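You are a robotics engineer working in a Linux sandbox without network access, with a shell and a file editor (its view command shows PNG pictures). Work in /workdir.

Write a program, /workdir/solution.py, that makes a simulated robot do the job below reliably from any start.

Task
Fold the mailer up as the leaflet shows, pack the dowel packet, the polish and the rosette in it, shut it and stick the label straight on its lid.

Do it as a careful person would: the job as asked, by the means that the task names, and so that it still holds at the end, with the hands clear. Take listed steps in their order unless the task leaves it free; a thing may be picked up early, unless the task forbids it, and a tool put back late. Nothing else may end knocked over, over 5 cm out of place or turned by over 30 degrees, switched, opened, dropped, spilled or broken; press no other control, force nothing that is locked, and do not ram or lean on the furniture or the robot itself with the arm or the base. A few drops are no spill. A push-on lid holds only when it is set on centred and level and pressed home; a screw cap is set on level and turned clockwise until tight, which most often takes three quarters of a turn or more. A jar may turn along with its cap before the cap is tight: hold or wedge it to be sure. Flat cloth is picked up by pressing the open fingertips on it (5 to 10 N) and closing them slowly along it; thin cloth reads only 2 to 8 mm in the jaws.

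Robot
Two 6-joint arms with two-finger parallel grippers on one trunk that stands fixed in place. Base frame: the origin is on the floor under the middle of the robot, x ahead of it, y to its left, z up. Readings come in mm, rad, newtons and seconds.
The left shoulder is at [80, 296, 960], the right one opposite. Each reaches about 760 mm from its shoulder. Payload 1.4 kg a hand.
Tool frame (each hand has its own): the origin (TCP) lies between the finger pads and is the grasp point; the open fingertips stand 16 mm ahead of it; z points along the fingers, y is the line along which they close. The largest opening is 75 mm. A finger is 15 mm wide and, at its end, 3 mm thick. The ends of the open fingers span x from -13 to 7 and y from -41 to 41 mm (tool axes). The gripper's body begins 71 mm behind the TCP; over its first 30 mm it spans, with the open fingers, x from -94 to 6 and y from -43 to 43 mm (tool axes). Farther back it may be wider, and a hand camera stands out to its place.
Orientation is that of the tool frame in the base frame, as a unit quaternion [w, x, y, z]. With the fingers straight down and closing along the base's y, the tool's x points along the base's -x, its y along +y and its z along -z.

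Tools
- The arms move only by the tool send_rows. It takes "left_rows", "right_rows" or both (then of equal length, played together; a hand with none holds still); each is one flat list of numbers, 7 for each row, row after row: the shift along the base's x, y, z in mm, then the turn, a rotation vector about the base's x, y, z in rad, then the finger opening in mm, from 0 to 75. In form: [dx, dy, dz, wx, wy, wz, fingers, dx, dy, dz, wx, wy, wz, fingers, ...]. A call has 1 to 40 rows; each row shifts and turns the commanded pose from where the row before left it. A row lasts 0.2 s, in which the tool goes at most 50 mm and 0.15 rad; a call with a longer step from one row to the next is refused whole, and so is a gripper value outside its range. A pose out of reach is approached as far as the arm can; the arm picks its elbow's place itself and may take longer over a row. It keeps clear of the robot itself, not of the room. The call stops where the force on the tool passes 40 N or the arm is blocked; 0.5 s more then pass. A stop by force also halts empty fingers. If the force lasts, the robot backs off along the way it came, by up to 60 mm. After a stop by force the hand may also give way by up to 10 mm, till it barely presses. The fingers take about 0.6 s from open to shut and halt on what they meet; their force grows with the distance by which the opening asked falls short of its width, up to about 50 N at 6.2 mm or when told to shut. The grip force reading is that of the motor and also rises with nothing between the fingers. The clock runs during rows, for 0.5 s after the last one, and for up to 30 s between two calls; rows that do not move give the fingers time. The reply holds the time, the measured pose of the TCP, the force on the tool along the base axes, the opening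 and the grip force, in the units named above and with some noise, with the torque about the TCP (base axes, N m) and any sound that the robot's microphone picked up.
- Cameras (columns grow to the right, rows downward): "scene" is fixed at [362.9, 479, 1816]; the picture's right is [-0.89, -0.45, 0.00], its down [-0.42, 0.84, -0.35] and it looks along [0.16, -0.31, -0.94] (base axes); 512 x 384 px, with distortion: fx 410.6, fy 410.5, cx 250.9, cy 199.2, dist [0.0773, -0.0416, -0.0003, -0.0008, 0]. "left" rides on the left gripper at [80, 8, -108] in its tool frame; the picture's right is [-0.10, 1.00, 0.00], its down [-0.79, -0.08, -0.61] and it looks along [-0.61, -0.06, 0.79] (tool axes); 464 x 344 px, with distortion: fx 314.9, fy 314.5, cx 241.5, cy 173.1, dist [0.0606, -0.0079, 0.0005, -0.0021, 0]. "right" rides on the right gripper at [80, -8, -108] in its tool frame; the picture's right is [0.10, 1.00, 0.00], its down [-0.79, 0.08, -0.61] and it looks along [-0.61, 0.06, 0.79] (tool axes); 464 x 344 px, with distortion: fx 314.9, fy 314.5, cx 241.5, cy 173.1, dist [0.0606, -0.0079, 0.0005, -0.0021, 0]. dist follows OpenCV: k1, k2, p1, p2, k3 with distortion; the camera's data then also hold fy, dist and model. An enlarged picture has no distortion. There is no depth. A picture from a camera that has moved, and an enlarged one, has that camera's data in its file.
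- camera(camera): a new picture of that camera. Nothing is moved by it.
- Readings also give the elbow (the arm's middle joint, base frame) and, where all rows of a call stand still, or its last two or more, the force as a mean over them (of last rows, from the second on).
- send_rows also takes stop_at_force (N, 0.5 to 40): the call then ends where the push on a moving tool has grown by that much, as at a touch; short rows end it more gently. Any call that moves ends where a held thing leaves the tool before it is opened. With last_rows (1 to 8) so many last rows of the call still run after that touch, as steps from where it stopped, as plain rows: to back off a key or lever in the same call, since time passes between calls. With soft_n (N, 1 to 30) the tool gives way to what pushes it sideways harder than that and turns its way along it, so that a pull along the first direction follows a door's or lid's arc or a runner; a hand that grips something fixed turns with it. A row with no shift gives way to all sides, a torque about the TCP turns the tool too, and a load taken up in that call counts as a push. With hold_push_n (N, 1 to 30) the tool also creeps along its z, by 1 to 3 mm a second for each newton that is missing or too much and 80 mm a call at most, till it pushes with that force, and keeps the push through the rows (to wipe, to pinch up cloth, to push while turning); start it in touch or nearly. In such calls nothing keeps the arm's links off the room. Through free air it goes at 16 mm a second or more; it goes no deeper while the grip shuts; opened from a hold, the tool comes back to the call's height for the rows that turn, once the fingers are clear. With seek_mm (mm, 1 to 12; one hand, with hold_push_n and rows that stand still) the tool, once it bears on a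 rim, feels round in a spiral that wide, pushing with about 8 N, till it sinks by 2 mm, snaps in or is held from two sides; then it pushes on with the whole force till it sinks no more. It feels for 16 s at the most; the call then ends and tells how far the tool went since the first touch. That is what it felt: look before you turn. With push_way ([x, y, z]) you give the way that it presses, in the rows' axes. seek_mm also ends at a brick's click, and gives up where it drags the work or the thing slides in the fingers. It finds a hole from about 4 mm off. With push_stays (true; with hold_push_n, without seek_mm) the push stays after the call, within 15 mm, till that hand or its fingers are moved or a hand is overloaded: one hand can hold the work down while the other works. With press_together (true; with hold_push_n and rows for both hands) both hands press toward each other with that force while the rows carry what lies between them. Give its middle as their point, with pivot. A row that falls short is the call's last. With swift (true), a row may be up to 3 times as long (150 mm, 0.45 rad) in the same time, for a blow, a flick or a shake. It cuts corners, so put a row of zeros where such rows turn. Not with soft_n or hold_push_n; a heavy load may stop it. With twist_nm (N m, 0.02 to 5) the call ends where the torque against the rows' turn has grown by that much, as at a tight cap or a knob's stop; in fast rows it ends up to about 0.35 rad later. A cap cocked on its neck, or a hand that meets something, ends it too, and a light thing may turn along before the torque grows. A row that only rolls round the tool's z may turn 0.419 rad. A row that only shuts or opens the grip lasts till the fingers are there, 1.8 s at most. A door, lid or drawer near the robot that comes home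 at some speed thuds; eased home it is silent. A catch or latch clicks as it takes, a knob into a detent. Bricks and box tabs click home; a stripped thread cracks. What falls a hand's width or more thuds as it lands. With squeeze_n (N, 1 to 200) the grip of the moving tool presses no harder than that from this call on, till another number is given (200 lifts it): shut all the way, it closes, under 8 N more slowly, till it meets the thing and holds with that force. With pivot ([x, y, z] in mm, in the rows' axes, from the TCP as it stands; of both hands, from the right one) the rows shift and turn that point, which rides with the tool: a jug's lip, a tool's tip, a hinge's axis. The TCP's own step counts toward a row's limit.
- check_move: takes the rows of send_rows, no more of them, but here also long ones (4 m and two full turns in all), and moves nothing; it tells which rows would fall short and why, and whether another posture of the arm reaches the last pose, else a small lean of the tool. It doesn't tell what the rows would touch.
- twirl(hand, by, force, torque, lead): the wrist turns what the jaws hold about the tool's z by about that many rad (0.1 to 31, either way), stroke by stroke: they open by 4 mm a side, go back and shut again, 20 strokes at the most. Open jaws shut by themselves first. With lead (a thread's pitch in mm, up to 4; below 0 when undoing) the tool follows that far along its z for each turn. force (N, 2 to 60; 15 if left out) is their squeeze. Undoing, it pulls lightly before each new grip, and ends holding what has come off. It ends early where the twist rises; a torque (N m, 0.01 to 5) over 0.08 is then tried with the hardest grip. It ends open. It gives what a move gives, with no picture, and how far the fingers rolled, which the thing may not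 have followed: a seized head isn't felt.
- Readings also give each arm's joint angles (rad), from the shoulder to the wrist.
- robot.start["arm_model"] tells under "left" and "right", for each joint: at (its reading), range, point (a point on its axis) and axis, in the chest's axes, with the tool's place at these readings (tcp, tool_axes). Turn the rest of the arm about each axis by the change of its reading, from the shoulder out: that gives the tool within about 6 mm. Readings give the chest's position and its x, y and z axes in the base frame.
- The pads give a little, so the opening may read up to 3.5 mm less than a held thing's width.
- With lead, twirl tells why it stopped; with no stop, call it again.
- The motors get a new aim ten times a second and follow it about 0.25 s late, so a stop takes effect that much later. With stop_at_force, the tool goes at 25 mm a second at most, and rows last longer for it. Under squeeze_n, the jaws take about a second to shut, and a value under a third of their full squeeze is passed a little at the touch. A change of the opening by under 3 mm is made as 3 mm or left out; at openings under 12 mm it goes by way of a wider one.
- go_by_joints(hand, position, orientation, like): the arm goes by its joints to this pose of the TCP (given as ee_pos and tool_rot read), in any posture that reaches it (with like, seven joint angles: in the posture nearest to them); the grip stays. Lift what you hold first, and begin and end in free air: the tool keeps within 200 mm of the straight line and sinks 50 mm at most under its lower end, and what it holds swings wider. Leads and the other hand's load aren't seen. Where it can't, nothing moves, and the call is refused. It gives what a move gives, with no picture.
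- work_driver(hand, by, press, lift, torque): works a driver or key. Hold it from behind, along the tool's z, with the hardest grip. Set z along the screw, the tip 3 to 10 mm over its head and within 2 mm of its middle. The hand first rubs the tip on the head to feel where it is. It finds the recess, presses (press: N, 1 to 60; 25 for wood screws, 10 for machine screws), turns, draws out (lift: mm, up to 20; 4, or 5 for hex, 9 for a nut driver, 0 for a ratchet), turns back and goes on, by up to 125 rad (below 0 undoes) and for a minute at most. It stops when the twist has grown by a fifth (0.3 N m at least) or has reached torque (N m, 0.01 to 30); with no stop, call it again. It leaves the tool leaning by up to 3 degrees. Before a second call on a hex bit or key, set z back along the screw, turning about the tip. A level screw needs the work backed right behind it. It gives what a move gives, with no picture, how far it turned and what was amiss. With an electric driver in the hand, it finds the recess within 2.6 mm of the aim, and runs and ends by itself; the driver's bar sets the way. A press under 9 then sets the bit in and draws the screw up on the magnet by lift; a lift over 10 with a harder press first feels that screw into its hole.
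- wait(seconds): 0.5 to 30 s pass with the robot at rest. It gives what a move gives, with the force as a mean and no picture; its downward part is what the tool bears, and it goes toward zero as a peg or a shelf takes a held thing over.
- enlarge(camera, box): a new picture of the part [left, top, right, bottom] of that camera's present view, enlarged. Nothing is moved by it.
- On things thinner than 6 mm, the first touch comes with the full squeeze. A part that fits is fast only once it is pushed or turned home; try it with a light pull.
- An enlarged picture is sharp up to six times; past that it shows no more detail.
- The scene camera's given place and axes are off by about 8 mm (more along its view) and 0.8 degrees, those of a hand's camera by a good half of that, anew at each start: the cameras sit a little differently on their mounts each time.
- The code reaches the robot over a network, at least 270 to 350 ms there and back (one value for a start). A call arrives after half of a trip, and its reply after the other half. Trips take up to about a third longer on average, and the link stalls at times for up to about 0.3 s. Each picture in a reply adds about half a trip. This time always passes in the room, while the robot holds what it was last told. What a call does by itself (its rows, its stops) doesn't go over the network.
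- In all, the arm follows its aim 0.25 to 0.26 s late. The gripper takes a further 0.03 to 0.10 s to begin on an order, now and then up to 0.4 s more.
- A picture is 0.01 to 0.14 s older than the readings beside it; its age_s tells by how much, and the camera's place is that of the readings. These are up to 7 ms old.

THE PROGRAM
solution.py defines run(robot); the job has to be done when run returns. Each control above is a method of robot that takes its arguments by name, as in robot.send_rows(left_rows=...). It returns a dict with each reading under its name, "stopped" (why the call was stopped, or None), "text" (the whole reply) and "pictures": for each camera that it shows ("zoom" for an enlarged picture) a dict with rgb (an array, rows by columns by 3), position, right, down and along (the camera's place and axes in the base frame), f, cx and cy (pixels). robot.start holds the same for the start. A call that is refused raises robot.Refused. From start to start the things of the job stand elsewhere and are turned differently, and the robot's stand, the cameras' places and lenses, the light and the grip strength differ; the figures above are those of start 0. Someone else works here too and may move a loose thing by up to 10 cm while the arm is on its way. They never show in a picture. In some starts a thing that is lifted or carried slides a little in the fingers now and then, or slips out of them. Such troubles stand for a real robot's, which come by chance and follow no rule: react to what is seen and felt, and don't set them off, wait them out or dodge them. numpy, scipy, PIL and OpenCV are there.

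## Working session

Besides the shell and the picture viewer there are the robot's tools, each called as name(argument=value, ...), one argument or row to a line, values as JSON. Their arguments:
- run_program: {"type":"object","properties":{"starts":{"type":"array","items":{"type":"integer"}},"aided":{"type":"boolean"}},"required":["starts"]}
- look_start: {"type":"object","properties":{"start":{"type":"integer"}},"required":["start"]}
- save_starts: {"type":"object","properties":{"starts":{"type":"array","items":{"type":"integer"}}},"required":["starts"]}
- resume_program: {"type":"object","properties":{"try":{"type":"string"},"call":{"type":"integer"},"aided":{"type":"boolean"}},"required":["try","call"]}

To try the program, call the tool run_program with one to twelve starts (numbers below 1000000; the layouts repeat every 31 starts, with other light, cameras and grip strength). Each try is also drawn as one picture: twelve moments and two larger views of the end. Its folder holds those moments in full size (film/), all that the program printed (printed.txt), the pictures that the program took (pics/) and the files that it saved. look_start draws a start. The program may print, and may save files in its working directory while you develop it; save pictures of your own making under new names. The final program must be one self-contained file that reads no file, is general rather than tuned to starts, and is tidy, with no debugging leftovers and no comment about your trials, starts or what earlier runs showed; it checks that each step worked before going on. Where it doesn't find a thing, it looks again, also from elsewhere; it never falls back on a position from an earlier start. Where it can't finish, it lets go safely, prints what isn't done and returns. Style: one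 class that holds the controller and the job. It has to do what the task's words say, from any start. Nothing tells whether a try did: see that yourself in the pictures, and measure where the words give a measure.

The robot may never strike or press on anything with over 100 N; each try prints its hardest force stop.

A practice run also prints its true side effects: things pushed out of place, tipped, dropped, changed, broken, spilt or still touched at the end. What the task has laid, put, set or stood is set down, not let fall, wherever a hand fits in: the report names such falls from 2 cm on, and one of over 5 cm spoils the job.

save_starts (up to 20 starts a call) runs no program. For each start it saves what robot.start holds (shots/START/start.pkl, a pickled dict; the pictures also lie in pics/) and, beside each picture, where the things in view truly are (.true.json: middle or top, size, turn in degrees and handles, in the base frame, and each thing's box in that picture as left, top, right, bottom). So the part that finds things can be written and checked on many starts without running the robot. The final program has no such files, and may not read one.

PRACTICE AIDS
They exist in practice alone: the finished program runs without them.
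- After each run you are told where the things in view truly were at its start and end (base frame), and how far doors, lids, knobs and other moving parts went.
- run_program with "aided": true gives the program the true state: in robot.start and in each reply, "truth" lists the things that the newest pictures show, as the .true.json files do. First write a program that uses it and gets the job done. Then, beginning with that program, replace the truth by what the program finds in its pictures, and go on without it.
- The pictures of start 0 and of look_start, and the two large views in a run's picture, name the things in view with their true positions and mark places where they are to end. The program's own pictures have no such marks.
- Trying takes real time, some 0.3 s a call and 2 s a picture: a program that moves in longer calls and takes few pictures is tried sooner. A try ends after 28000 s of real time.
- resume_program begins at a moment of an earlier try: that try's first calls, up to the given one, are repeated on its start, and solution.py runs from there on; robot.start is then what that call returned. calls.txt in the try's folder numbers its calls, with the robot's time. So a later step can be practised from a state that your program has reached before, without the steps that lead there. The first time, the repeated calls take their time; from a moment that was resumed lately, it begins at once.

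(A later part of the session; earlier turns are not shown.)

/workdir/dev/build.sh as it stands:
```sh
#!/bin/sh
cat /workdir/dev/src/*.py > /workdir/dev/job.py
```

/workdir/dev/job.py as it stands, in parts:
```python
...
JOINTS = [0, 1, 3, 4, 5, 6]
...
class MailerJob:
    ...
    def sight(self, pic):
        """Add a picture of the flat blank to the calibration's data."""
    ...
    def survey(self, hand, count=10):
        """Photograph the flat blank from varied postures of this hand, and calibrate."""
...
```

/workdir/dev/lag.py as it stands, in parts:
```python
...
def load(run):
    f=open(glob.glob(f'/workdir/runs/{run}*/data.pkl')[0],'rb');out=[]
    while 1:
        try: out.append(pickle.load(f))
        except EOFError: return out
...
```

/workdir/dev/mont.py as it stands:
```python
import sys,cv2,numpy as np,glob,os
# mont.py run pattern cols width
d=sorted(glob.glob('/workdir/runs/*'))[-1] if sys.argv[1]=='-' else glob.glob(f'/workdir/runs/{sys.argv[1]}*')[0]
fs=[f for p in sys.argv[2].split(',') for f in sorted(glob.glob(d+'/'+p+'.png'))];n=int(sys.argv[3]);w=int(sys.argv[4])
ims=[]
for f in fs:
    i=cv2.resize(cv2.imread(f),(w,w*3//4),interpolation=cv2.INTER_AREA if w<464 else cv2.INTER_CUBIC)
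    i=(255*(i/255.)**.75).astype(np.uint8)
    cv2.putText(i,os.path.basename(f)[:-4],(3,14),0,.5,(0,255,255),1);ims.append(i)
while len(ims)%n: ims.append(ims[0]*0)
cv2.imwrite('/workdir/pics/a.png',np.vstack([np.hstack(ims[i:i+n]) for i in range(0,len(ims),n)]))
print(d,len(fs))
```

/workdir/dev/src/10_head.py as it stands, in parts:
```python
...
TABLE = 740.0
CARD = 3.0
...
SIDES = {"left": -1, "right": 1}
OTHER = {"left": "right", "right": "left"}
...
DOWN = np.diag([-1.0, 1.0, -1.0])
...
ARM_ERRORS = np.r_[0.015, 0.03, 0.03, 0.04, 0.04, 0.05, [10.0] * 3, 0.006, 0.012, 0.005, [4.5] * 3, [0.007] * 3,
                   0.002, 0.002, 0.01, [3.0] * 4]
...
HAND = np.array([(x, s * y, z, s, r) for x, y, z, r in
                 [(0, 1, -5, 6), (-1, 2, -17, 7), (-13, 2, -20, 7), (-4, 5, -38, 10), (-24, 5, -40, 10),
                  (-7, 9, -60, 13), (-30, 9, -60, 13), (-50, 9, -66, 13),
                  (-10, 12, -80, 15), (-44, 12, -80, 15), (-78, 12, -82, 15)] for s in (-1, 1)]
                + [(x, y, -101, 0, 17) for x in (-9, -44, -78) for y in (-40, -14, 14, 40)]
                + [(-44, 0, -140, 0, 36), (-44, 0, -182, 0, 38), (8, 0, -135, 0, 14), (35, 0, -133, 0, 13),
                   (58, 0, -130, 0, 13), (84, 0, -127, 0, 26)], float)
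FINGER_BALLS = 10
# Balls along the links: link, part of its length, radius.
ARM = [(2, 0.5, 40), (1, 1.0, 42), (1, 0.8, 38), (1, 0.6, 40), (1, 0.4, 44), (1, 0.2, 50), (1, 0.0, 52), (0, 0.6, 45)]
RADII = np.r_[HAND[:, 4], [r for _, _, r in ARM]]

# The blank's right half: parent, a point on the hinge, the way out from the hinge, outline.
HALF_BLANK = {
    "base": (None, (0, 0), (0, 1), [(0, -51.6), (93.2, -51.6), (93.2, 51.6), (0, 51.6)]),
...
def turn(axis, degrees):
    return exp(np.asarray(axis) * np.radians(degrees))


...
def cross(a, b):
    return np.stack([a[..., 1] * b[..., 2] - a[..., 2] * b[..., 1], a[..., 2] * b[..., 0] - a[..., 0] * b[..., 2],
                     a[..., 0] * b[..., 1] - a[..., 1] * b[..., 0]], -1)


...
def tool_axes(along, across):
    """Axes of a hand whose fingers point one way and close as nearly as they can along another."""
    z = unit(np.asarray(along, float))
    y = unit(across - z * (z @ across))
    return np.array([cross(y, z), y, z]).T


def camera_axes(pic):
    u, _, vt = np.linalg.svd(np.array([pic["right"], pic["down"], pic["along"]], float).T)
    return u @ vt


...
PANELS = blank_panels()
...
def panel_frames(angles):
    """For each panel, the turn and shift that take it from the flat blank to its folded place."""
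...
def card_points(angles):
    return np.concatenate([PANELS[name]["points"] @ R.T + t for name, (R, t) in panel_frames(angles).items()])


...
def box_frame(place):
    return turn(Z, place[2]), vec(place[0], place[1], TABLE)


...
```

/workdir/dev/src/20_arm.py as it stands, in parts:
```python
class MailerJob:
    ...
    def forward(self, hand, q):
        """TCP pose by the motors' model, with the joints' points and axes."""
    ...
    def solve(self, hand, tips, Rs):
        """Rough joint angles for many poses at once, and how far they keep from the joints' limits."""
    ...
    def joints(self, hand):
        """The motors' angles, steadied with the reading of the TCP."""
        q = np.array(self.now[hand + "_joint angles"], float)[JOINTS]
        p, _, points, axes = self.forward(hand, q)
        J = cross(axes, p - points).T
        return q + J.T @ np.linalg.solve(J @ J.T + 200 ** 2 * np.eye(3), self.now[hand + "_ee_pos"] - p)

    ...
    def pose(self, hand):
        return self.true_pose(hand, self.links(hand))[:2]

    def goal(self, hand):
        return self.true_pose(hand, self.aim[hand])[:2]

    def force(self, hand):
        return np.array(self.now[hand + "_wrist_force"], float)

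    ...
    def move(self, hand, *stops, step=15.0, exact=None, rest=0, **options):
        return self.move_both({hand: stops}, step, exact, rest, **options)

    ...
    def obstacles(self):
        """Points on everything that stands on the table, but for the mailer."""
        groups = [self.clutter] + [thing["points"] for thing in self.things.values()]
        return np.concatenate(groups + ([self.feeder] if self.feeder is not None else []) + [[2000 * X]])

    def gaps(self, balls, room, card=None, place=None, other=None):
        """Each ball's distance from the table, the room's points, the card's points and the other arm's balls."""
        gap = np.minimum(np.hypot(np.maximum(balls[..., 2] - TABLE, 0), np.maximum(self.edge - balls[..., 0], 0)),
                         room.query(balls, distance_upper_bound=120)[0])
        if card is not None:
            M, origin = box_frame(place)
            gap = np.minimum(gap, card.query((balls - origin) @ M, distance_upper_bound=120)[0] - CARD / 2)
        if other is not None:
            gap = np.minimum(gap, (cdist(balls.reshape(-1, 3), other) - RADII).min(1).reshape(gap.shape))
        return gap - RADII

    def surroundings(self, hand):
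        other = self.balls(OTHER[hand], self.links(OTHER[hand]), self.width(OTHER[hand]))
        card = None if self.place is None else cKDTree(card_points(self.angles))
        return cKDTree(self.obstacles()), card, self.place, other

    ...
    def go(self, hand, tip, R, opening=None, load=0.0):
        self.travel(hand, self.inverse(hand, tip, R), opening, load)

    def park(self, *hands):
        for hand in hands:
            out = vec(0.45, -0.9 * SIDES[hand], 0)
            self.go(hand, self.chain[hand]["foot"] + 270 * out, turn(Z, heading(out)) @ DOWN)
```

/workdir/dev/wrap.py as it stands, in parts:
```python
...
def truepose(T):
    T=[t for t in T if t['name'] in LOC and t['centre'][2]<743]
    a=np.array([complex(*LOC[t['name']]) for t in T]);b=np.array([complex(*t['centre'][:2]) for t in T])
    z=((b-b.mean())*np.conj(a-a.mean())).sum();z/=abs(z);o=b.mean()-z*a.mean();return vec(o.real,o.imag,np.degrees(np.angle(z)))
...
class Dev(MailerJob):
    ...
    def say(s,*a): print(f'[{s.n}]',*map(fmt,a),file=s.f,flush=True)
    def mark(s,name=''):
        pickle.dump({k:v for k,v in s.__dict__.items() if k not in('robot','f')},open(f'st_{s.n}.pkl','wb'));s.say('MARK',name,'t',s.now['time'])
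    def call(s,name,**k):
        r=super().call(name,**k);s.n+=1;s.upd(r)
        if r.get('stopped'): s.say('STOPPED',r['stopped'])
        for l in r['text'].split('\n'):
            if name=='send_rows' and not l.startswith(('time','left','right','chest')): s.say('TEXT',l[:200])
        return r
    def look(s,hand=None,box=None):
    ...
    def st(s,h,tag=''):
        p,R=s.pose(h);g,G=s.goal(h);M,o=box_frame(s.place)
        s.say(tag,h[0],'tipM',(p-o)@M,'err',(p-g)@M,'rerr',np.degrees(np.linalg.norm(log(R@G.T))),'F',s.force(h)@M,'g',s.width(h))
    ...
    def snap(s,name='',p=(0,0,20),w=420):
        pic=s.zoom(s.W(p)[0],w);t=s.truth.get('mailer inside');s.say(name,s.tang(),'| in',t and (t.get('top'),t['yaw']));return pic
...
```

```bash
cd /workdir; ls runs/016_start20 | head -30; for r in 013 014 016; do echo == $r; cat runs/${r}_start20/*.py 2>/dev/null | head -40; done; head -60 runs/016_start20/log.txt
```

```text
a.pic
a.png
b.pic
b.png
c.pic
c.png
calls.txt
data.pkl
film
film.png
k0a.pic
k0a.png
k0b.pic
k0b.png
k1a.pic
k1a.png
k1b.pic
k1b.png
k2a.pic
k2a.png
k2b.pic
k2b.png
k2c.pic
k2c.png
k2d.pic
k2d.png
k3a.pic
k3a.png
k3b.pic
k3b.png
== 013
import sys; sys.path.insert(0,'/workdir/dev')
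from dev import *
class J(Dev,Base): pass
def run(robot):
    b=J(robot,('009',44))
    D=rz(90)@DOWN
    p=b.W((135,0,3))[0];R=b.radial('right',p,25,0)
    b.hop('right',p+[0,0,100],R,0);b.move('right',(p+[0,0,12],),exact=1);b.st('right');b.move('right',(p,),step=4);b.st('right');b.move('right',(p,None,None,vec(0,0,-8)),rest=1);b.st('right')
    D2=rz(-90)@D;x=-45;T=14
    def arc(a,r,t,dz=0): return b.W((x,-51.6-r*np.cos(np.radians(a)),1.5+dz+r*np.sin(np.radians(a))),rx(t)@ry(-15)@D2)
    b.hop('left',*b.W((x,-111,80),rx(T)@ry(-15)@D2,0));b.move('left',b.W((x,-111,14)),exact=1);b.st('left');b.move('left',b.W((x,-109,8)),step=4,exact=.8);b.st('left');b.mark('pre')
    b.say(np.degrees(b.band['left']))
    for z in (6,4,3,2,1,0,-1):
        b.move('left',b.W((x,-109,z)),step=3,rest=1);b.st('left')
        if b.pose('left')[0][2]-TABLE>z+.8 and z<4: break
    z=b.pose('left')[0][2]-TABLE+.3
    b.hsnap('left','f0')
    for y in (-107,-105,-103,-101,-98):
        b.move('left',b.W((x,y,z)),step=3);b.st('left')
    b.hsnap('left','g0')
    for a in (3,6,10,15,20,30,40):
        b.move('left',arc(a,46,T),step=3);b.st('left');b.hsnap('left',f'h{a:02d}')
    b.move('left',arc(45,38,25),step=3);b.st('left');b.hsnap('left','h45')
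    b.mark('scooped')
    if b.truth['mailer front wall']['now']<10: return
    for i,(a,t) in enumerate([(60,25),(90,10),(110,0),(130,0),(150,0),(166,0)]):
        way=[arc(u,38,25+(t-25)*max(0,(u-59)/(a-59))) for u in np.linspace(30,a,8)]
        b.move('left',*way,step=6);b.st('left');b.hsnap('left',f'k{i}a')
        b.move('left',*way[::-1],step=8);b.hsnap('left',f'k{i}b')
    b.call('wait',seconds=20);b.hsnap('left','l')
== 014
import sys; sys.path.insert(0,'/workdir/dev')
from dev import *
class J(Dev,Base): pass
def run(robot):
    b=J(robot,('009',44))
    D=rz(90)@DOWN
    p=b.W((80,-72,3))[0];R=b.radial('right',p,25,0)
    b.hop('right',p+[0,0,100],R,0);b.move('right',(p+[0,0,12],),exact=1);b.move('right',(p,),step=4);b.move('right',(p,None,None,vec(0,0,-12)),rest=1);b.st('right')
    y=-72;T=20
    def arc(a,r,t,dz=0): return b.W((-89.7-r*np.cos(np.radians(a)),y,1.5+dz+r*np.sin(np.radians(a))),ry(-t)@D)
    b.hop('left',*b.W((-141,y,80),ry(-T)@D,0));b.move('left',b.W((-141,y,14)),exact=1);b.move('left',b.W((-140,y,8)),step=4,exact=.8);b.st('left');b.mark('pre')
    for z in (5,3,2,1,0,-1):
        b.move('left',b.W((-140,y,z)),step=3,rest=1);b.st('left')
        if b.pose('left')[0][2]-TABLE>z+.8 and z<4: break
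    z=b.pose('left')[0][2]-TABLE+.3
    for x in (-137,-132,-126):
        b.move('left',b.W((x,y,z)),step=3);b.st('left')
    b.hsnap('left','g0')
    for a in (6,12,20,30,40):
        b.move('left',arc(a,37,T),step=3);b.st('left');b.hsnap('left',f'h{a:02d}')
    b.move('left',arc(45,34,30),step=3);b.st('left');b.hsnap('left','h45')
    b.mark('scooped')
    if b.truth['mailer left front ear']['now']<10: return
    for i,(a,t) in enumerate([(45,30),(60,25),(90,15),(110,10),(130,10),(150,10),(166,10)]):
        way=[arc(u,34,30+(t-30)*max(0,(u-44)/(a-44))) for u in np.linspace(15,a,8)]
        b.move('left',*way[2:],step=6);b.st('left');b.hsnap('left',f'k{i}a')
        b.move('left',*way[::-1],step=8);b.hsnap('left',f'k{i}b')
    b.call('wait',seconds=30);b.hsnap('left','l')
== 016
import sys; sys.path.insert(0,'/workdir/dev')
from dev import *
class J(Dev,Base): pass
def scoop(b,h,edge,n,R,pre=25,lift=20):
    edge=vec(*edge,0);n=vec(*n,0);p=edge-6*n
    b.move(h,b.W(p+[0,0,22],R,0),exact=1);b.move(h,b.W(p+[0,0,7]),step=4,exact=.8)
    for z in (2,0,-1.5,-3,-4.5):
        b.move(h,b.W(p+[0,0,z]),step=3,rest=1)
        if b.now[h+'_wrist_force'][2]>3.5: break
    z=b.pose(h)[0][2]-TABLE;b.st(h,'touch')
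    b.move(h,b.W(p+[0,0,z]),b.W(edge+3*n+[0,0,z]),b.W(edge+(pre-3)*n+[0,0,z]),step=3);b.st(h,'pre')
    b.move(h,b.W(edge+(pre-3)*n+[0,0,z+lift]),step=3);b.st(h,'lift')
def run(robot):
    b=J(robot,('009',44))
    D=rz(90)@DOWN
    p=b.W((80,-35,3))[0];R=b.radial('right',p,25,0)
    b.hop('right',p+[0,0,100],R,0);b.move('right',(p+[0,0,12],),exact=1);b.move('right',(p,),step=4);b.move('right',(p,None,None,vec(0,0,-14)),rest=1);b.st('right')
    y=-72
    def arc(a,r,t,dz=0): return b.W((-89.7-r*np.cos(np.radians(a)),y,1.5+dz+r*np.sin(np.radians(a))),ry(-t)@D)
    b.hop('left',*b.W((-141,y,80),ry(-5)@D,0))
    scoop(b,'left',(-135.5,y),(1,0),ry(-5)@D);b.hsnap('left','a')
    b.move('left',arc(55,28,15),step=3);b.hsnap('left','b')
    b.move('left',arc(10,45,15),step=6);b.hsnap('left','c')
    for i,(a,t) in enumerate([(60,25),(90,15),(110,10),(130,10),(150,10),(170,10)]):
        way=[arc(u,34,30+(t-30)*max(0,(u-44)/(a-44))) for u in np.linspace(15,a,8)]
        b.move('left',*way,step=6);b.st('left');b.hsnap('left',f'k{i}a')
        b.move('left',*way[::-1],step=8);b.hsnap('left',f'k{i}b')
        if i in(2,5): b.call('wait',seconds=30);b.hsnap('left',f'k{i}c');b.call('wait',seconds=30);b.hsnap('left',f'k{i}d')
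    b.mark('ear')
    D2=rz(-90)@D;x=-45
    def arc(a,r,t,dz=0): return b.W((x,-51.6-r*np.cos(np.radians(a)),1.5+dz+r*np.sin(np.radians(a))),rx(t)@ry(-15)@D2)
    b.move('left',b.W((-130,-100,90)));b.hop('left',*b.W((x,-110,80),rx(5)@ry(-15)@D2,0))
    scoop(b,'left',(x,-103.8),(0,1),rx(5)@ry(-15)@D2);b.hsnap('left','m')
    b.move('left',arc(55,33,15),step=3);b.st('left');b.hsnap('left','n')
    b.move('left',arc(10,55,15),step=6);b.hsnap('left','o')
[51]  r tipM [82.9, -33.7, -1.8] err [2.9, 1.3, -4.8] rerr 0.5 F [1.8, -0.6, 20.8] g 0.0
[63] touch l tipM [-140.9, -71.4, 0.0] err [0.6, 0.5, 1.5] rerr 0.2 F [0.2, 1.9, 5.6] g 0.0
[64] pre l tipM [-136.8, -71.7, 1.0] err [-23.3, 0.3, 0.9] rerr 3.5 F [-6.7, 0.2, -0.6] g 0.0
[65] lift l tipM [-133.2, -72.5, 18.8] err [-19.7, -0.5, -1.2] rerr 3.8 F [-4.4, -0.6, -0.7] g 0.0
[66] a lfe=23
[68] b lfe=27
[70] c lfe=8
[71]  l tipM [-114.7, -71.4, 34.8] err [-8.0, 0.6, 3.8] rerr 1.4 F [-2.5, 1.7, 1.0] g 0.0
[72] k0a fw=0 lfe=57
[74] k0b lfe=28
[75]  l tipM [-92.4, -70.8, 36.1] err [-2.7, 1.2, 0.6] rerr 0.9 F [-1.6, 2.5, 0.0] g 0.0
[76] k1a rfe=0 row=0 lfe=87 rbe=0
[78] k1b rfe=0 row=0 lfe=45 rbe=0
[79]  l tipM [-80.0, -71.7, 34.3] err [-1.9, 0.3, 0.8] rerr 0.9 F [-1.2, 1.4, -1.3] g 0.0
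[80] k2a rfe=0 row=0 lfe=109 rbe=0
[82] k2b rfe=0 row=0 lfe=57 rbe=0
[84] k2c rfe=0 row=0 lfe=57 rbe=0
[86] k2d rfe=0 row=0 lfe=57 rbe=0
[87]  l tipM [-69.8, -71.9, 29.3] err [-2.0, 0.1, 1.7] rerr 0.7 F [-1.1, 1.2, 0.4] g 0.0
[88] k3a rfe=0 row=0 lfe=129 rbe=0
[90] k3b rfe=0 row=0 lfe=69 rbe=0
[91]  l tipM [-61.2, -72.9, 18.8] err [-1.0, -0.9, 0.3] rerr 0.7 F [-0.2, 0.3, 1.6] g 0.0
[92] k4a rfe=0 row=0 lfe=152 rbe=0
[94] k4b rfe=0 row=0 lfe=81 rbe=0
[95]  l tipM [-56.8, -72.2, 8.6] err [-0.5, -0.2, 1.2] rerr 0.7 F [-0.0, -0.3, 1.4] g 0.0
[96] k5a rfe=0 row=0 lfe=170 rbe=0
[98] k5b rfe=0 row=0 lfe=93 rbe=0
[100] k5c rfe=0 row=0 lfe=93 rbe=0
[102] k5d rfe=0 row=0 lfe=93 rbe=0
[102] MARK ear
[111] touch l tipM [-44.5, -108.9, 1.9] err [0.5, 0.9, -0.1] rerr 0.2 F [0.3, 0.2, 4.9] g 0.0
[112] pre l tipM [-44.0, -102.8, 1.9] err [1.0, -21.0, -0.1] rerr 4.0 F [-0.4, -5.3, 2.7] g 0.0
[113] lift l tipM [-44.9, -81.8, 22.0] err [0.1, 0.0, 0.1] rerr 0.4 F [0.1, -0.9, -1.9] g 0.0
[114] m rfe=0 fw=0 row=0 lfe=93 rbe=0
[115]  l tipM [-45.4, -71.9, 28.6] err [-0.4, -1.4, 0.0] rerr 0.6 F [-0.3, 1.8, -0.6] g 0.0
[116] n rfe=0 fw=0 row=0 lfe=93 rbe=0
[118] o rfe=0 fw=0 row=0 lfe=93 rbe=0
```

```bash
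cd /workdir/dev; python3 - <<'E'
p='src/20_arm.py';s=open(p).read()
a=s.index("    def gaps(");b=s.index("    def surroundings")
s=s[:a]+'''    def gaps(self, balls, room, card=None, place=None, other=None, touch=0.0):
        """Each ball's distance from the table, the card's points, the room's points and the other arm's balls."""
        gap = np.hypot(np.maximum(balls[..., 2] - TABLE, 0), np.maximum(self.edge - balls[..., 0], 0))
        if card is not None:
            M, origin = box_frame(place)
            gap = np.minimum(gap, card.query((balls - origin) @ M, distance_upper_bound=100)[0] - CARD / 2)
        gap = np.minimum(gap + touch, room.query(balls, distance_upper_bound=100)[0])
        if other is not None:
            gap = np.minimum(gap, (cdist(balls.reshape(-1, 3), other) - RADII).min(1).reshape(gap.shape))
        return gap - RADII

'''+s[b:]
open(p,'w').write(s)
p='src/10_head.py';s=open(p).read()
s=s.replace("FINGER_BALLS = 10\n","")
s=s.replace("RADII = np.r_[HAND[:, 4], [r for _, _, r in ARM]]\n","""RADII = np.r_[HAND[:, 4], [r for _, _, r in ARM]]
# How much nearer each ball may come to the card and the table while the fingers work on them.
TOUCH = np.r_[[60] * 6, [16] * 16, np.zeros(len(RADII) - 22)]
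""")
s=s.replace('''def camera_axes(pic):''','''def pusher(push, tilt, lean, flip):
    """Axes of a hand that closes along a level way; its tips tilt ahead along that way and lean to its left."""
    tilted = turn(cross(Z, push), -tilt)
    return tool_axes(tilted @ turn(push, lean) @ -Z, flip * tilted @ push)


def camera_axes(pic):''')
open(p,'w').write(s)
E
cat > src/50_plan.py <<'E'

    # ---------------------------------------------------------------- planning

    def options(self, script, choices, spots=None, count=700):
        """Lay out a script for each (drawback, settings); spots are where the other hand may hold the card down.

        A script returns its stops in the box's frame as (tip, axes, opening, folds that differ from the present)."""
        ways = [script(*settings) for _, *settings in choices]
        cards = [cKDTree(card_points({**self.angles, **stop[3]})) for stop in ways[0]]
        work = dict(choices=choices, cards=cards, cost=np.array([choice[0] for choice in choices], float),
                    **{key: np.array([[stop[i] for stop in way] for way in ways], float)
                       for i, key in enumerate(("tips", "Rs", "widths"))})
        if spots is None:
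            return work, None
        swing, lean, roll = self.rng.uniform((0, 0, -180), (360, 50, 180), (count, 3)).T
        Rs = Rotation.from_euler("ZYZ", np.c_[swing, lean, roll], degrees=True).as_matrix() @ DOWN
        spots = np.array(spots, float)[self.rng.integers(len(spots), size=count)]
        swept = cKDTree(np.concatenate([card.data for card in cards]))
        return work, dict(cards=[swept, cards[0]], tips=np.c_[spots[:, :2], np.full(count, CARD)][:, None] + [0 * Z, 40 * Z],
                          Rs=np.stack([Rs, Rs], 1), widths=np.zeros((count, 2)), cost=lean / 15 + spots[:, 2])

    def rate(self, hand, options, place, room):
        """The options that this hand can do at a place: their numbers, their room to spare and the arm's balls."""
        M, origin = box_frame(place)
        q, slack = self.solve(hand, origin + options["tips"] @ M.T, M @ options["Rs"])
        k = np.flatnonzero(slack.min(1) > 0.08)
        balls = self.balls(hand, q[k], options["widths"][k])
        spare = 100 * slack[k].min(1) - 2
        for i, card in enumerate(options["cards"]):
            spare = np.minimum(spare, self.gaps(balls[:, i], room, card, place, touch=TOUCH).min(1))
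        return k[spare > 4], spare[spare > 4], balls[spare > 4]

    def choose(self, work, holds, place=None, hands=SIDES):
        """The best hand, settings and hold for a piece of work, or None."""
        place, room, best = self.place if place is None else place, cKDTree(self.obstacles()), None
        for hand in hands:
            k, spare, balls = self.rate(hand, work, place, room)
            if len(k) and holds:
                j, free, others = self.rate(OTHER[hand], holds, place, room)
                if not len(j):
                    continue
            for i in np.argsort(work["cost"][k] - np.minimum(spare, 20))[:6]:
                plan = dict(hand=hand, settings=work["choices"][k[i]][1:], hold=None,
                            score=min(spare[i], 20) - work["cost"][k[i]])
                if holds:
                    apart = cdist(others[:, 0].reshape(-1, 3), balls[i].reshape(-1, 3)) - np.tile(RADII, len(balls[i]))
                    apart = np.minimum((apart.min(1).reshape(len(j), -1) - RADII).min(1) - 12, free)
                    scores = np.where(apart > 4, np.minimum(apart, 20) - 20 - holds["cost"][j], -np.inf)
                    plan["hold"] = holds["tips"][j[scores.argmax()], 0], holds["Rs"][j[scores.argmax()], 0]
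                    plan["score"] += scores.max()
                if plan["score"] > (best["score"] if best else -np.inf):
                    best = plan
        return best

    # ---------------------------------------------------------------- working on the card

    def at(self, tip, R=None, opening=None, force=None):
        """A stop in the box's frame, turned into the base frame."""
        M, origin = box_frame(self.place)
        return origin + M @ tip, None if R is None else M @ R, opening, None if force is None else M @ force

    def tip(self, hand):
        """Where the fingertips are in the box's frame."""
        M, origin = box_frame(self.place)
        return (self.pose(hand)[0] - origin) @ M

    def hold_down(self, hand, tip, R):
        self.go(hand, *self.at(tip + 40 * Z, R, 0)[:3])
        self.move(hand, self.at(tip + 10 * Z), exact=2)
        self.move(hand, self.at(tip), step=5)
        self.move(hand, self.at(tip, force=-13 * Z), rest=1)

    def lift_off(self, hand, height=40):
        tip = self.goal(hand)[0]
        self.move(hand, (tip + 8 * Z,), (tip + height * Z,))

    def scoop(self, hand, edge, push, R):
        """Catch a flat flap's edge with the side of the shut fingers and lift it."""
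        outside = edge - 7 * push
        self.move(hand, self.at(outside + 22 * Z, R, 0), exact=1)
        self.move(hand, self.at(outside + 8 * Z), step=4, exact=0.8)
        for z in (3, 1, -0.5, -2, -3.5, -5, -7):
            self.move(hand, self.at(outside + z * Z), step=3, rest=1)
            if self.force(hand)[2] > 3.5:
                break
        z = self.tip(hand)[2]
        self.st(hand, "touch")
        self.move(hand, self.at(outside + z * Z), self.at(edge + 22 * push + z * Z), step=3)
        self.st(hand, "pre")
        self.move(hand, self.at(edge + 22 * push + (z + 24) * Z), step=3)
        self.st(hand, "lift")
        return (edge + 22 * push - self.tip(hand)) @ push > 8

    def on_flap(self, name, across, angle, radius, off):
        """A point at a flap's outer face while it stands at an angle: along the hinge, out from it, off the card."""
        panel, (R, t) = PANELS[name], panel_frames({**self.angles, name: angle})[name]
        return R @ (panel["hinge"] + across * panel["axis"] + radius * panel["out"] - (off + CARD / 2) * Z) + t
E
sh build.sh
cat > /workdir/solution.py <<'E'
import sys; sys.path.insert(0,'/workdir/dev')
from wrap import *
def block(c,size,yaw,z0,z1):
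    g=np.stack(np.meshgrid(*[np.linspace(-s/2,s/2,int(s/10)+2) for s in size[:2]],np.linspace(z0,z1,int((z1-z0)/10)+2)),-1).reshape(-1,3)
    return g@turn(Z,yaw).T+[c[0],c[1],0]
def run(robot):
    b=Dev(robot)
    b.park('left','right')
    pic=b.look()
    b.place=truepose(b.truth.values());b.say('true',b.place);b.edge=250
    b.clutter=np.concatenate([block(t['centre'],t['size'],t['yaw'],*t['foot_top_z']) for t in b.truth.values() if t['name'] in('label feeder','polish','rosette','dowel packet')])
    b.say(b.sight(b.snap('s',(0,70,0),600)))
    for h in SIDES:
        t=time.time();b.say(h,b.survey(h),time.time()-t,b.place,h in b.apex);b.park(h)
    for h in SIDES: b.say(h,b.fix[h]/ARM_ERRORS)
    b.mark('cal')
E
```

```text
(no output)
```

run_program(
  starts=[20],
  aided=true,
)

```text
start 20: the program ran to its end; ended at 143 s after 48 calls; force stops 0; side effects: none; picture: runs/019_start20/film.png
truly, at the start (base frame, mm): mailer middle [453.0, 93.0, 741.0], turned -108.0 degrees; dowel packet middle [427.0, -198.0, 750.0], turned 113.0 degrees; mailer inside top [456.0, 92.0, 743.0], turned -108.0 degrees; polish middle [323.0, -365.0, 749.0], turned -75.0 degrees; rosette middle [418.0, -281.0, 749.0], turned 3.0 degrees; label middle [587.0, -159.0, 815.0], turned -59.0 degrees; mailer right front ear middle [346.0, 10.0, 741.0], turned to -0.0 degrees (shut 90.0, open 0.0); mailer front wall middle [378.0, 117.0, 741.0], turned to 0.0 degrees (shut 90.0, open 0.0); mailer right outer wall middle [416.0, -21.0, 741.0], turned to -0.0 degrees (shut 90.0, open 0.0); mailer right wall top middle [407.0, -49.0, 741.0], turned to -0.0 degrees (shut 90.0, open 0.0); mailer right inner wall middle [398.0, -77.0, 741.0], turned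 to 0.0 degrees (shut 90.0, open 0.0); mailer left front ear middle [413.0, 224.0, 741.0], turned to -0.0 degrees (shut 90.0, open 0.0); mailer right back ear middle [492.0, -37.0, 741.0], turned to 0.0 degrees (shut 90.0, open 0.0); mailer back wall middle [527.0, 70.0, 741.0], turned to -0.0 degrees (shut 90.0, open 0.0); mailer left outer wall middle [489.0, 208.0, 741.0], turned to -0.0 degrees (shut 90.0, open 0.0); label feeder middle [624.0, -137.0, 777.0], turned -59.0 degrees
truly, at the end (base frame, mm): mailer middle [440.0, 84.0, 742.0], turned -106.0 degrees; dowel packet middle [427.0, -198.0, 750.0], turned 113.0 degrees; mailer inside top [444.0, 83.0, 743.0], turned -106.0 degrees; polish middle [323.0, -365.0, 749.0], turned -75.0 degrees; rosette middle [418.0, -281.0, 749.0], turned 3.0 degrees; label middle [587.0, -159.0, 815.0], turned -59.0 degrees; hinge packet middle [455.0, 485.0, 749.0], turned -98.0 degrees; glide packet middle [500.0, 390.0, 750.0], turned -86.0 degrees; mailer left front ear middle [398.0, 213.0, 742.0], turned to 0.0 degrees (shut 90.0, open 0.0); mailer right inner wall middle [391.0, -88.0, 742.0], turned to 0.0 degrees (shut 90.0, open 0.0); mailer left inner wall middle [490.0, 256.0, 742.0], turned to 0.0 degrees (shut 90.0, open 0.0); mailer left wall top middle [482.0, 228.0, 742.0], turned to 0.0 degrees (shut 90.0, open 0.0); mailer right wall top middle [399.0, -60.0, 742.0], turned to -0.0 degrees (shut 90.0, open 0.0); mailer left outer wall middle [473.0, 199.0, 742.0], turned to 0.0 degrees (shut 90.0, open 0.0); mailer right outer wall middle [407.0, -32.0, 742.0], turned to 0.0 degrees (shut 90.0, open 0.0); mailer right front ear middle [336.0, -3.0, 742.0], turned to 0.0 degrees (shut 90.0, open 0.0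)
truly, parts that move: mailer right front ear turns from 90 (shut) to 0 (open) degrees: -0 at the start, -0 to -0 on the way, 0 at the end; mailer front wall turns from 90 (shut) to 0 (open) degrees: 0 at the start, 0 to 0 on the way, 0 at the end; mailer right outer wall turns from 90 (shut) to 0 (open) degrees: -0 at the start, -0 to -0 on the way, 0 at the end; mailer right wall top turns from 90 (shut) to 0 (open) degrees: -0 at the start, -0 to -0 on the way, -0 at the end; mailer right inner wall turns from 90 (shut) to 0 (open) degrees: 0 at the start, 0 to 0 on the way, 0 at the end; mailer left front ear turns from 90 (shut) to 0 (open) degrees: -0 at the start, -0 to -0 on the way, 0 at the end; mailer right back ear turns from 90 (shut) to 0 (open) degrees: 0 at the start, 0 to 0 on the way, 0 at the end; mailer back wall turns from 90 (shut) to 0 (open) degrees: -0 at the start, -0 to -0 on the way, -0 at the end
```

```bash
cd /workdir; cat runs/019_start20/log.txt; cat runs/019_start20/printed.txt | tail; python3 dev/mont.py - 'p*' 6 320
```

```text
[3] true [452.5, 93.5, -107.6]
[4] s  | in ([456.0, 92.0, 743.0], -108.0)
[4] True
[24] left (10, np.float64(112.79447915264454)) 50.3 [461.2, 94.1, -108.3] True
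[47] right (9, np.float64(411.3196073297661)) 47.3 [450.1, 85.9, -107.9] True
[48] left [-0.2, -0.3, 0.2, -0.9, 0.0, -2.2, -0.2, -1.2, 0.7, -0.1, -1.1, 0.3, -0.4, -0.7, -0.5, 0.5, 1.5, 1.1, 1.6, -0.4, 1.1, -1.2, -1.5, -1.1, -0.4]
[48] right [-3.0, 0.5, -0.5, 2.7, -0.4, -1.4, 2.5, 2.0, -0.3, -1.3, -1.6, -0.8, 1.1, 0.7, -1.1, 0.3, -0.7, -0.8, -0.2, -0.4, 0.2, -1.3, -0.2, -0.9, -1.0]
[48] MARK cal t 142.6
/workdir/runs/019_start20 22
```

View /workdir/pics/a.png

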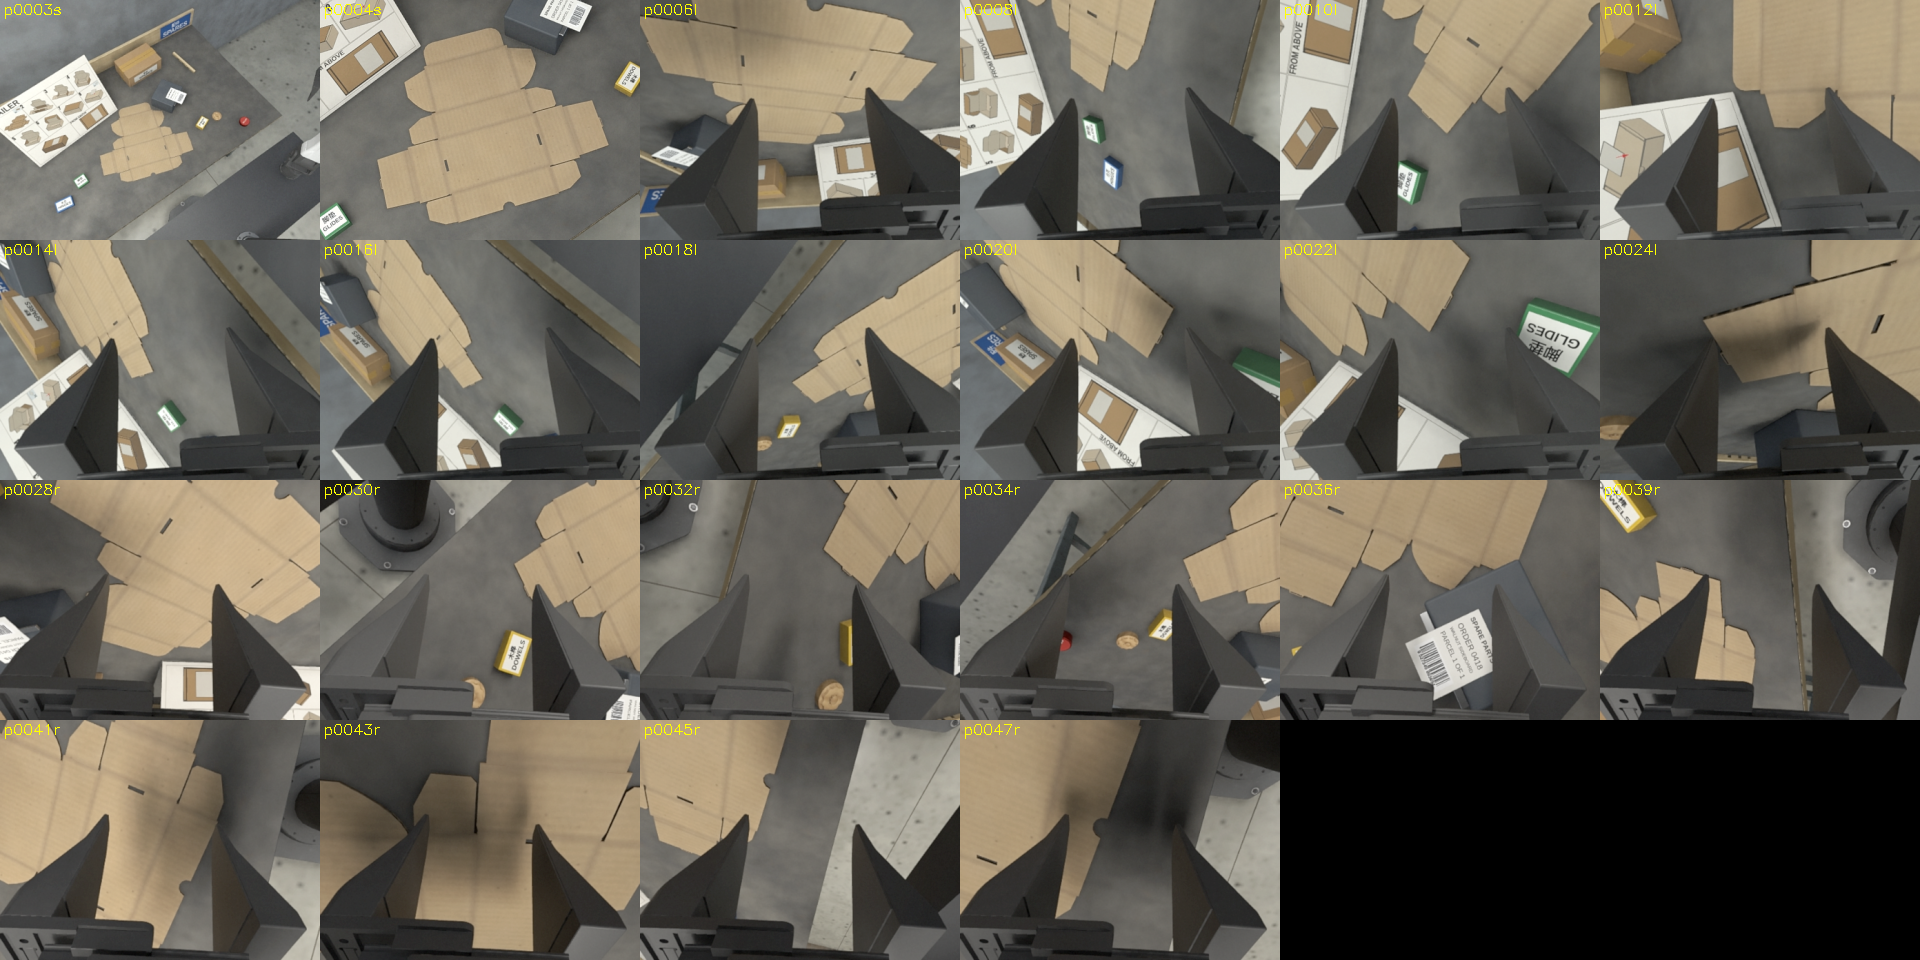

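```bash
cd /workdir; cat runs/019_start20/calls.txt | cut -c1-150 | sed -n 24,50p; python3 - <<'E'
import sys;sys.path.insert(0,'/workdir/dev')
from wrap import *
for f in sorted(glob.glob('runs/019_start20/p*.pic')):
    d=pickle.load(open(f,'rb'));h=d['hand']
    if h: print(f[-10:],truepose(d['truth'].values()).round(1),d['poses'][h][0].round(),d['poses'][h][3].round(2))
E
```

```text
24 71.4 s camera
25 80.5 s send_rows
26 81.5 s send_rows
27 89.3 s send_rows
28 89.7 s camera
29 94.8 s send_rows
30 95.1 s camera
31 99.1 s send_rows
32 99.3 s camera
33 104.0 s send_rows
34 104.3 s camera
35 109.9 s send_rows
36 110.3 s camera
37 119.4 s send_rows
38 120.8 s send_rows
39 121.2 s camera
40 124.6 s send_rows
41 124.9 s camera
42 127.9 s send_rows
43 128.2 s camera
44 132.5 s send_rows
45 132.8 s camera
46 135.5 s send_rows
47 135.8 s camera
48 142.6 s send_rows
p0006l.pic [ 452.5   93.5 -107.6] [331. 118. 900.] [0.6  0.1  1.97 0.8  1.73 0.66]
p0008l.pic [ 452.5   93.5 -107.6] [289. 213. 888.] [ 0.16 -0.85  2.88  0.43  1.54  1.86]
p0010l.pic [ 452.6   93.5 -107.6] [418. 248. 873.] [-0.27  0.1   2.58 -0.12  0.94  1.89]
p0012l.pic [ 452.6   93.5 -107.6] [615. 152. 862.] [-0.03  1.18  0.76  0.96  0.78  1.39]
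p0014l.pic [ 452.6   93.5 -107.6] [244. 329. 867.] [-0.85  0.14  2.35  1.    0.85 -0.18]
p0016l.pic [ 452.6   93.5 -107.6] [239. 326. 864.] [-0.79  0.08  2.37  0.98  0.9  -0.26]
p0018l.pic [ 452.5   93.5 -107.6] [213.  64. 874.] [1.12 0.18 1.98 0.96 1.82 0.47]
p0020l.pic [ 452.5   93.5 -107.6] [467. 301. 804.] [-0.32  0.78  1.57  0.78  0.82 -0.09]
p0022l.pic [ 452.5   93.5 -107.6] [519. 328. 814.] [-0.29  1.31  0.51  1.52  0.98  0.05]
p0024l.pic [ 439.7   82.9 -106.1] [383. -70. 751.] [0.92 0.93 1.34 0.63 1.84 0.6 ]
p0028r.pic [ 440.5   83.7 -106. ] [390.  -6. 877.] [0.66 0.62 1.34 0.93 1.53 0.5 ]
p0030r.pic [ 440.3   83.8 -106. ] [ 295. -202.  896.] [-0.15  0.38  2.01  1.11  0.96  0.54]
p0032r.pic [ 440.4   83.8 -106. ] [ 273. -144.  834.] [ 0.11 -0.16  2.85 -0.03  1.05  1.49]
p0034r.pic [ 440.4   83.8 -106. ] [ 236. -102.  881.] [ 0.8  -0.11  2.26  0.88  1.69  1.72]
p0036r.pic [ 440.4   83.8 -106. ] [ 568. -100.  882.] [0.09 1.02 0.93 1.07 0.85 1.7 ]
p0039r.pic [ 440.4   83.8 -106. ] [ 250. -123.  828.] [ 1.09  0.15  2.3   0.58  1.91 -0.16]
p0041r.pic [ 440.4   83.7 -106. ] [352.  26. 849.] [ 1.1   1.08  0.8   1.43  2.01 -0.3 ]
p0043r.pic [ 440.5   83.7 -106. ] [495.   2. 817.] [ 0.69  1.23  0.47  1.26  1.61 -0.52]
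p0045r.pic [ 440.4   83.7 -106. ] [282.  68. 840.] [ 1.17  0.6   1.51  0.79  1.67 -0.36]
p0047r.pic [ 440.4   83.8 -106. ] [335. 114. 818.] [ 1.14  1.22  0.5   1.35  1.76 -0.34]
```

View /workdir/runs/019_start20/film.png

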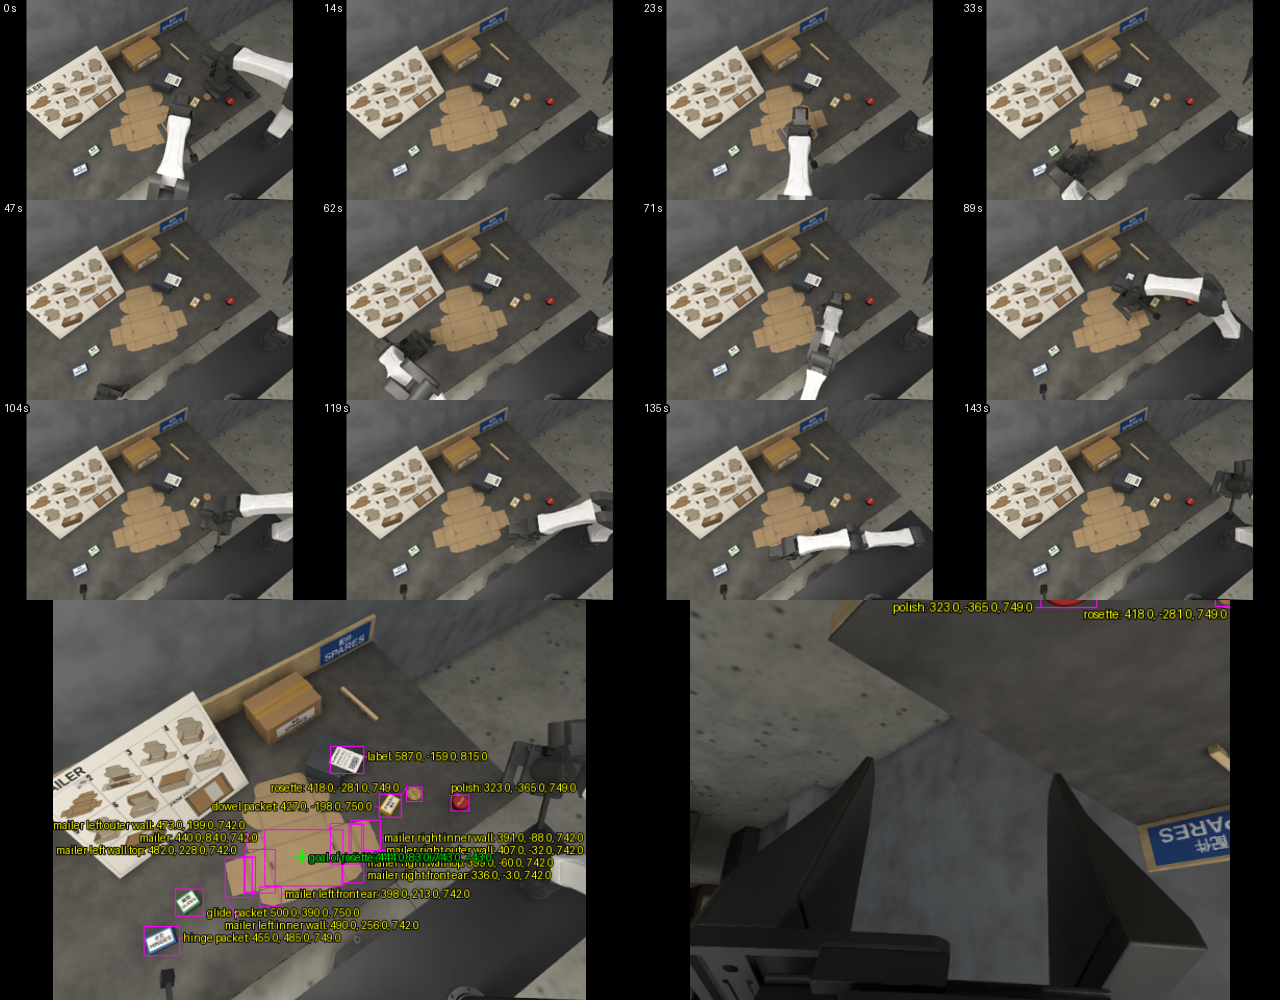

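```bash
cd /workdir/dev; python3 - <<'E'
p='wrap.py';s=open(p).read()
s=s.replace("""        if r.get('stopped'): s.say""","""        if name=='send_rows' and getattr(s,'verbose',0):
            for h in SIDES:
                if h+'_rows' in k: s.say('lag',h[0],len(k[h+'_rows'])//7,np.degrees(s.command[h]-s.joints(h)),'cart',s.forward(h,s.command[h])[0]-r[h+'_ee_pos'],'model',s.forward(h,np.array(r[h+'_joint angles'])[JOINTS])[0]-r[h+'_ee_pos'],'q',np.degrees(s.joints(h)).round())
        if r.get('stopped'): s.say""")
open(p,'w').write(s)
E
sed -i 's/    b=Dev(robot)/    b=Dev(robot);b.verbose=1/' ../solution.py
```

```text
(no output)
```

run_program(
  starts=[20],
  aided=true,
)

```text
start 20: the program ran to its end; ended at 143 s after 48 calls; force stops 0; side effects: none; picture: runs/020_start20/film.png
truly, at the start (base frame, mm): mailer middle [453.0, 93.0, 741.0], turned -108.0 degrees; dowel packet middle [427.0, -198.0, 750.0], turned 113.0 degrees; mailer inside top [456.0, 92.0, 743.0], turned -108.0 degrees; polish middle [323.0, -365.0, 749.0], turned -75.0 degrees; rosette middle [418.0, -281.0, 749.0], turned 3.0 degrees; label middle [587.0, -159.0, 815.0], turned -59.0 degrees; mailer right front ear middle [346.0, 10.0, 741.0], turned to -0.0 degrees (shut 90.0, open 0.0); mailer front wall middle [378.0, 117.0, 741.0], turned to 0.0 degrees (shut 90.0, open 0.0); mailer right outer wall middle [416.0, -21.0, 741.0], turned to -0.0 degrees (shut 90.0, open 0.0); mailer right wall top middle [407.0, -49.0, 741.0], turned to -0.0 degrees (shut 90.0, open 0.0); mailer right inner wall middle [398.0, -77.0, 741.0], turned to 0.0 degrees (shut 90.0, open 0.0); mailer left front ear middle [413.0, 224.0, 741.0], turned to -0.0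 degrees (shut 90.0, open 0.0); mailer right back ear middle [492.0, -37.0, 741.0], turned to 0.0 degrees (shut 90.0, open 0.0); mailer back wall middle [527.0, 70.0, 741.0], turned to -0.0 degrees (shut 90.0, open 0.0); mailer left outer wall middle [489.0, 208.0, 741.0], turned to -0.0 degrees (shut 90.0, open 0.0); label feeder middle [624.0, -137.0, 777.0], turned -59.0 degrees
truly, at the end (base frame, mm): mailer middle [458.0, 106.0, 742.0], turned -109.0 degrees; dowel packet middle [427.0, -198.0, 750.0], turned 113.0 degrees; mailer inside top [462.0, 105.0, 743.0], turned -109.0 degrees; polish middle [323.0, -365.0, 749.0], turned -75.0 degrees; rosette middle [418.0, -281.0, 749.0], turned 3.0 degrees; label middle [587.0, -159.0, 815.0], turned -59.0 degrees; hinge packet middle [455.0, 485.0, 749.0], turned -98.0 degrees; glide packet middle [500.0, 390.0, 750.0], turned -86.0 degrees; mailer left front ear middle [422.0, 237.0, 742.0], turned to 0.0 degrees (shut 90.0, open 0.0); mailer left inner wall middle [515.0, 276.0, 742.0], turned to 0.0 degrees (shut 90.0, open 0.0); mailer right inner wall middle [401.0, -63.0, 742.0], turned to 0.0 degrees (shut 90.0, open 0.0); mailer left wall top middle [506.0, 248.0, 742.0], turned to 0.0 degrees (shut 90.0, open 0.0); mailer left outer wall middle [497.0, 220.0, 742.0], turned to -0.0 degrees (shut 90.0, open 0.0); mailer right wall top middle [411.0, -36.0, 742.0], turned to -0.0 degrees (shut 90.0, open 0.0); mailer front wall middle [385.0, 131.0, 742.0], turned to 0.0 degrees (shut 90.0, open 0.0); mailer right outer wall middle [420.0, -8.0, 742.0], turned to 0.0 degrees (shut 90.0, open 0.0)
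truly, parts that move: mailer right front ear turns from 90 (shut) to 0 (open) degrees: -0 at the start, -0 to -0 on the way, 0 at the end; mailer front wall turns from 90 (shut) to 0 (open) degrees: 0 at the start, 0 to 0 on the way, 0 at the end; mailer right outer wall turns from 90 (shut) to 0 (open) degrees: -0 at the start, -0 to -0 on the way, 0 at the end; mailer right wall top turns from 90 (shut) to 0 (open) degrees: -0 at the start, -0 to -0 on the way, -0 at the end; mailer right inner wall turns from 90 (shut) to 0 (open) degrees: 0 at the start, 0 to 0 on the way, 0 at the end; mailer left front ear turns from 90 (shut) to 0 (open) degrees: -0 at the start, -0 to -0 on the way, 0 at the end; mailer right back ear turns from 90 (shut) to 0 (open) degrees: 0 at the start, 0 to 0 on the way, 0 at the end; mailer back wall turns from 90 (shut) to 0 (open) degrees: -0 at the start, -0 to -0 on the way, -0 at the end
```

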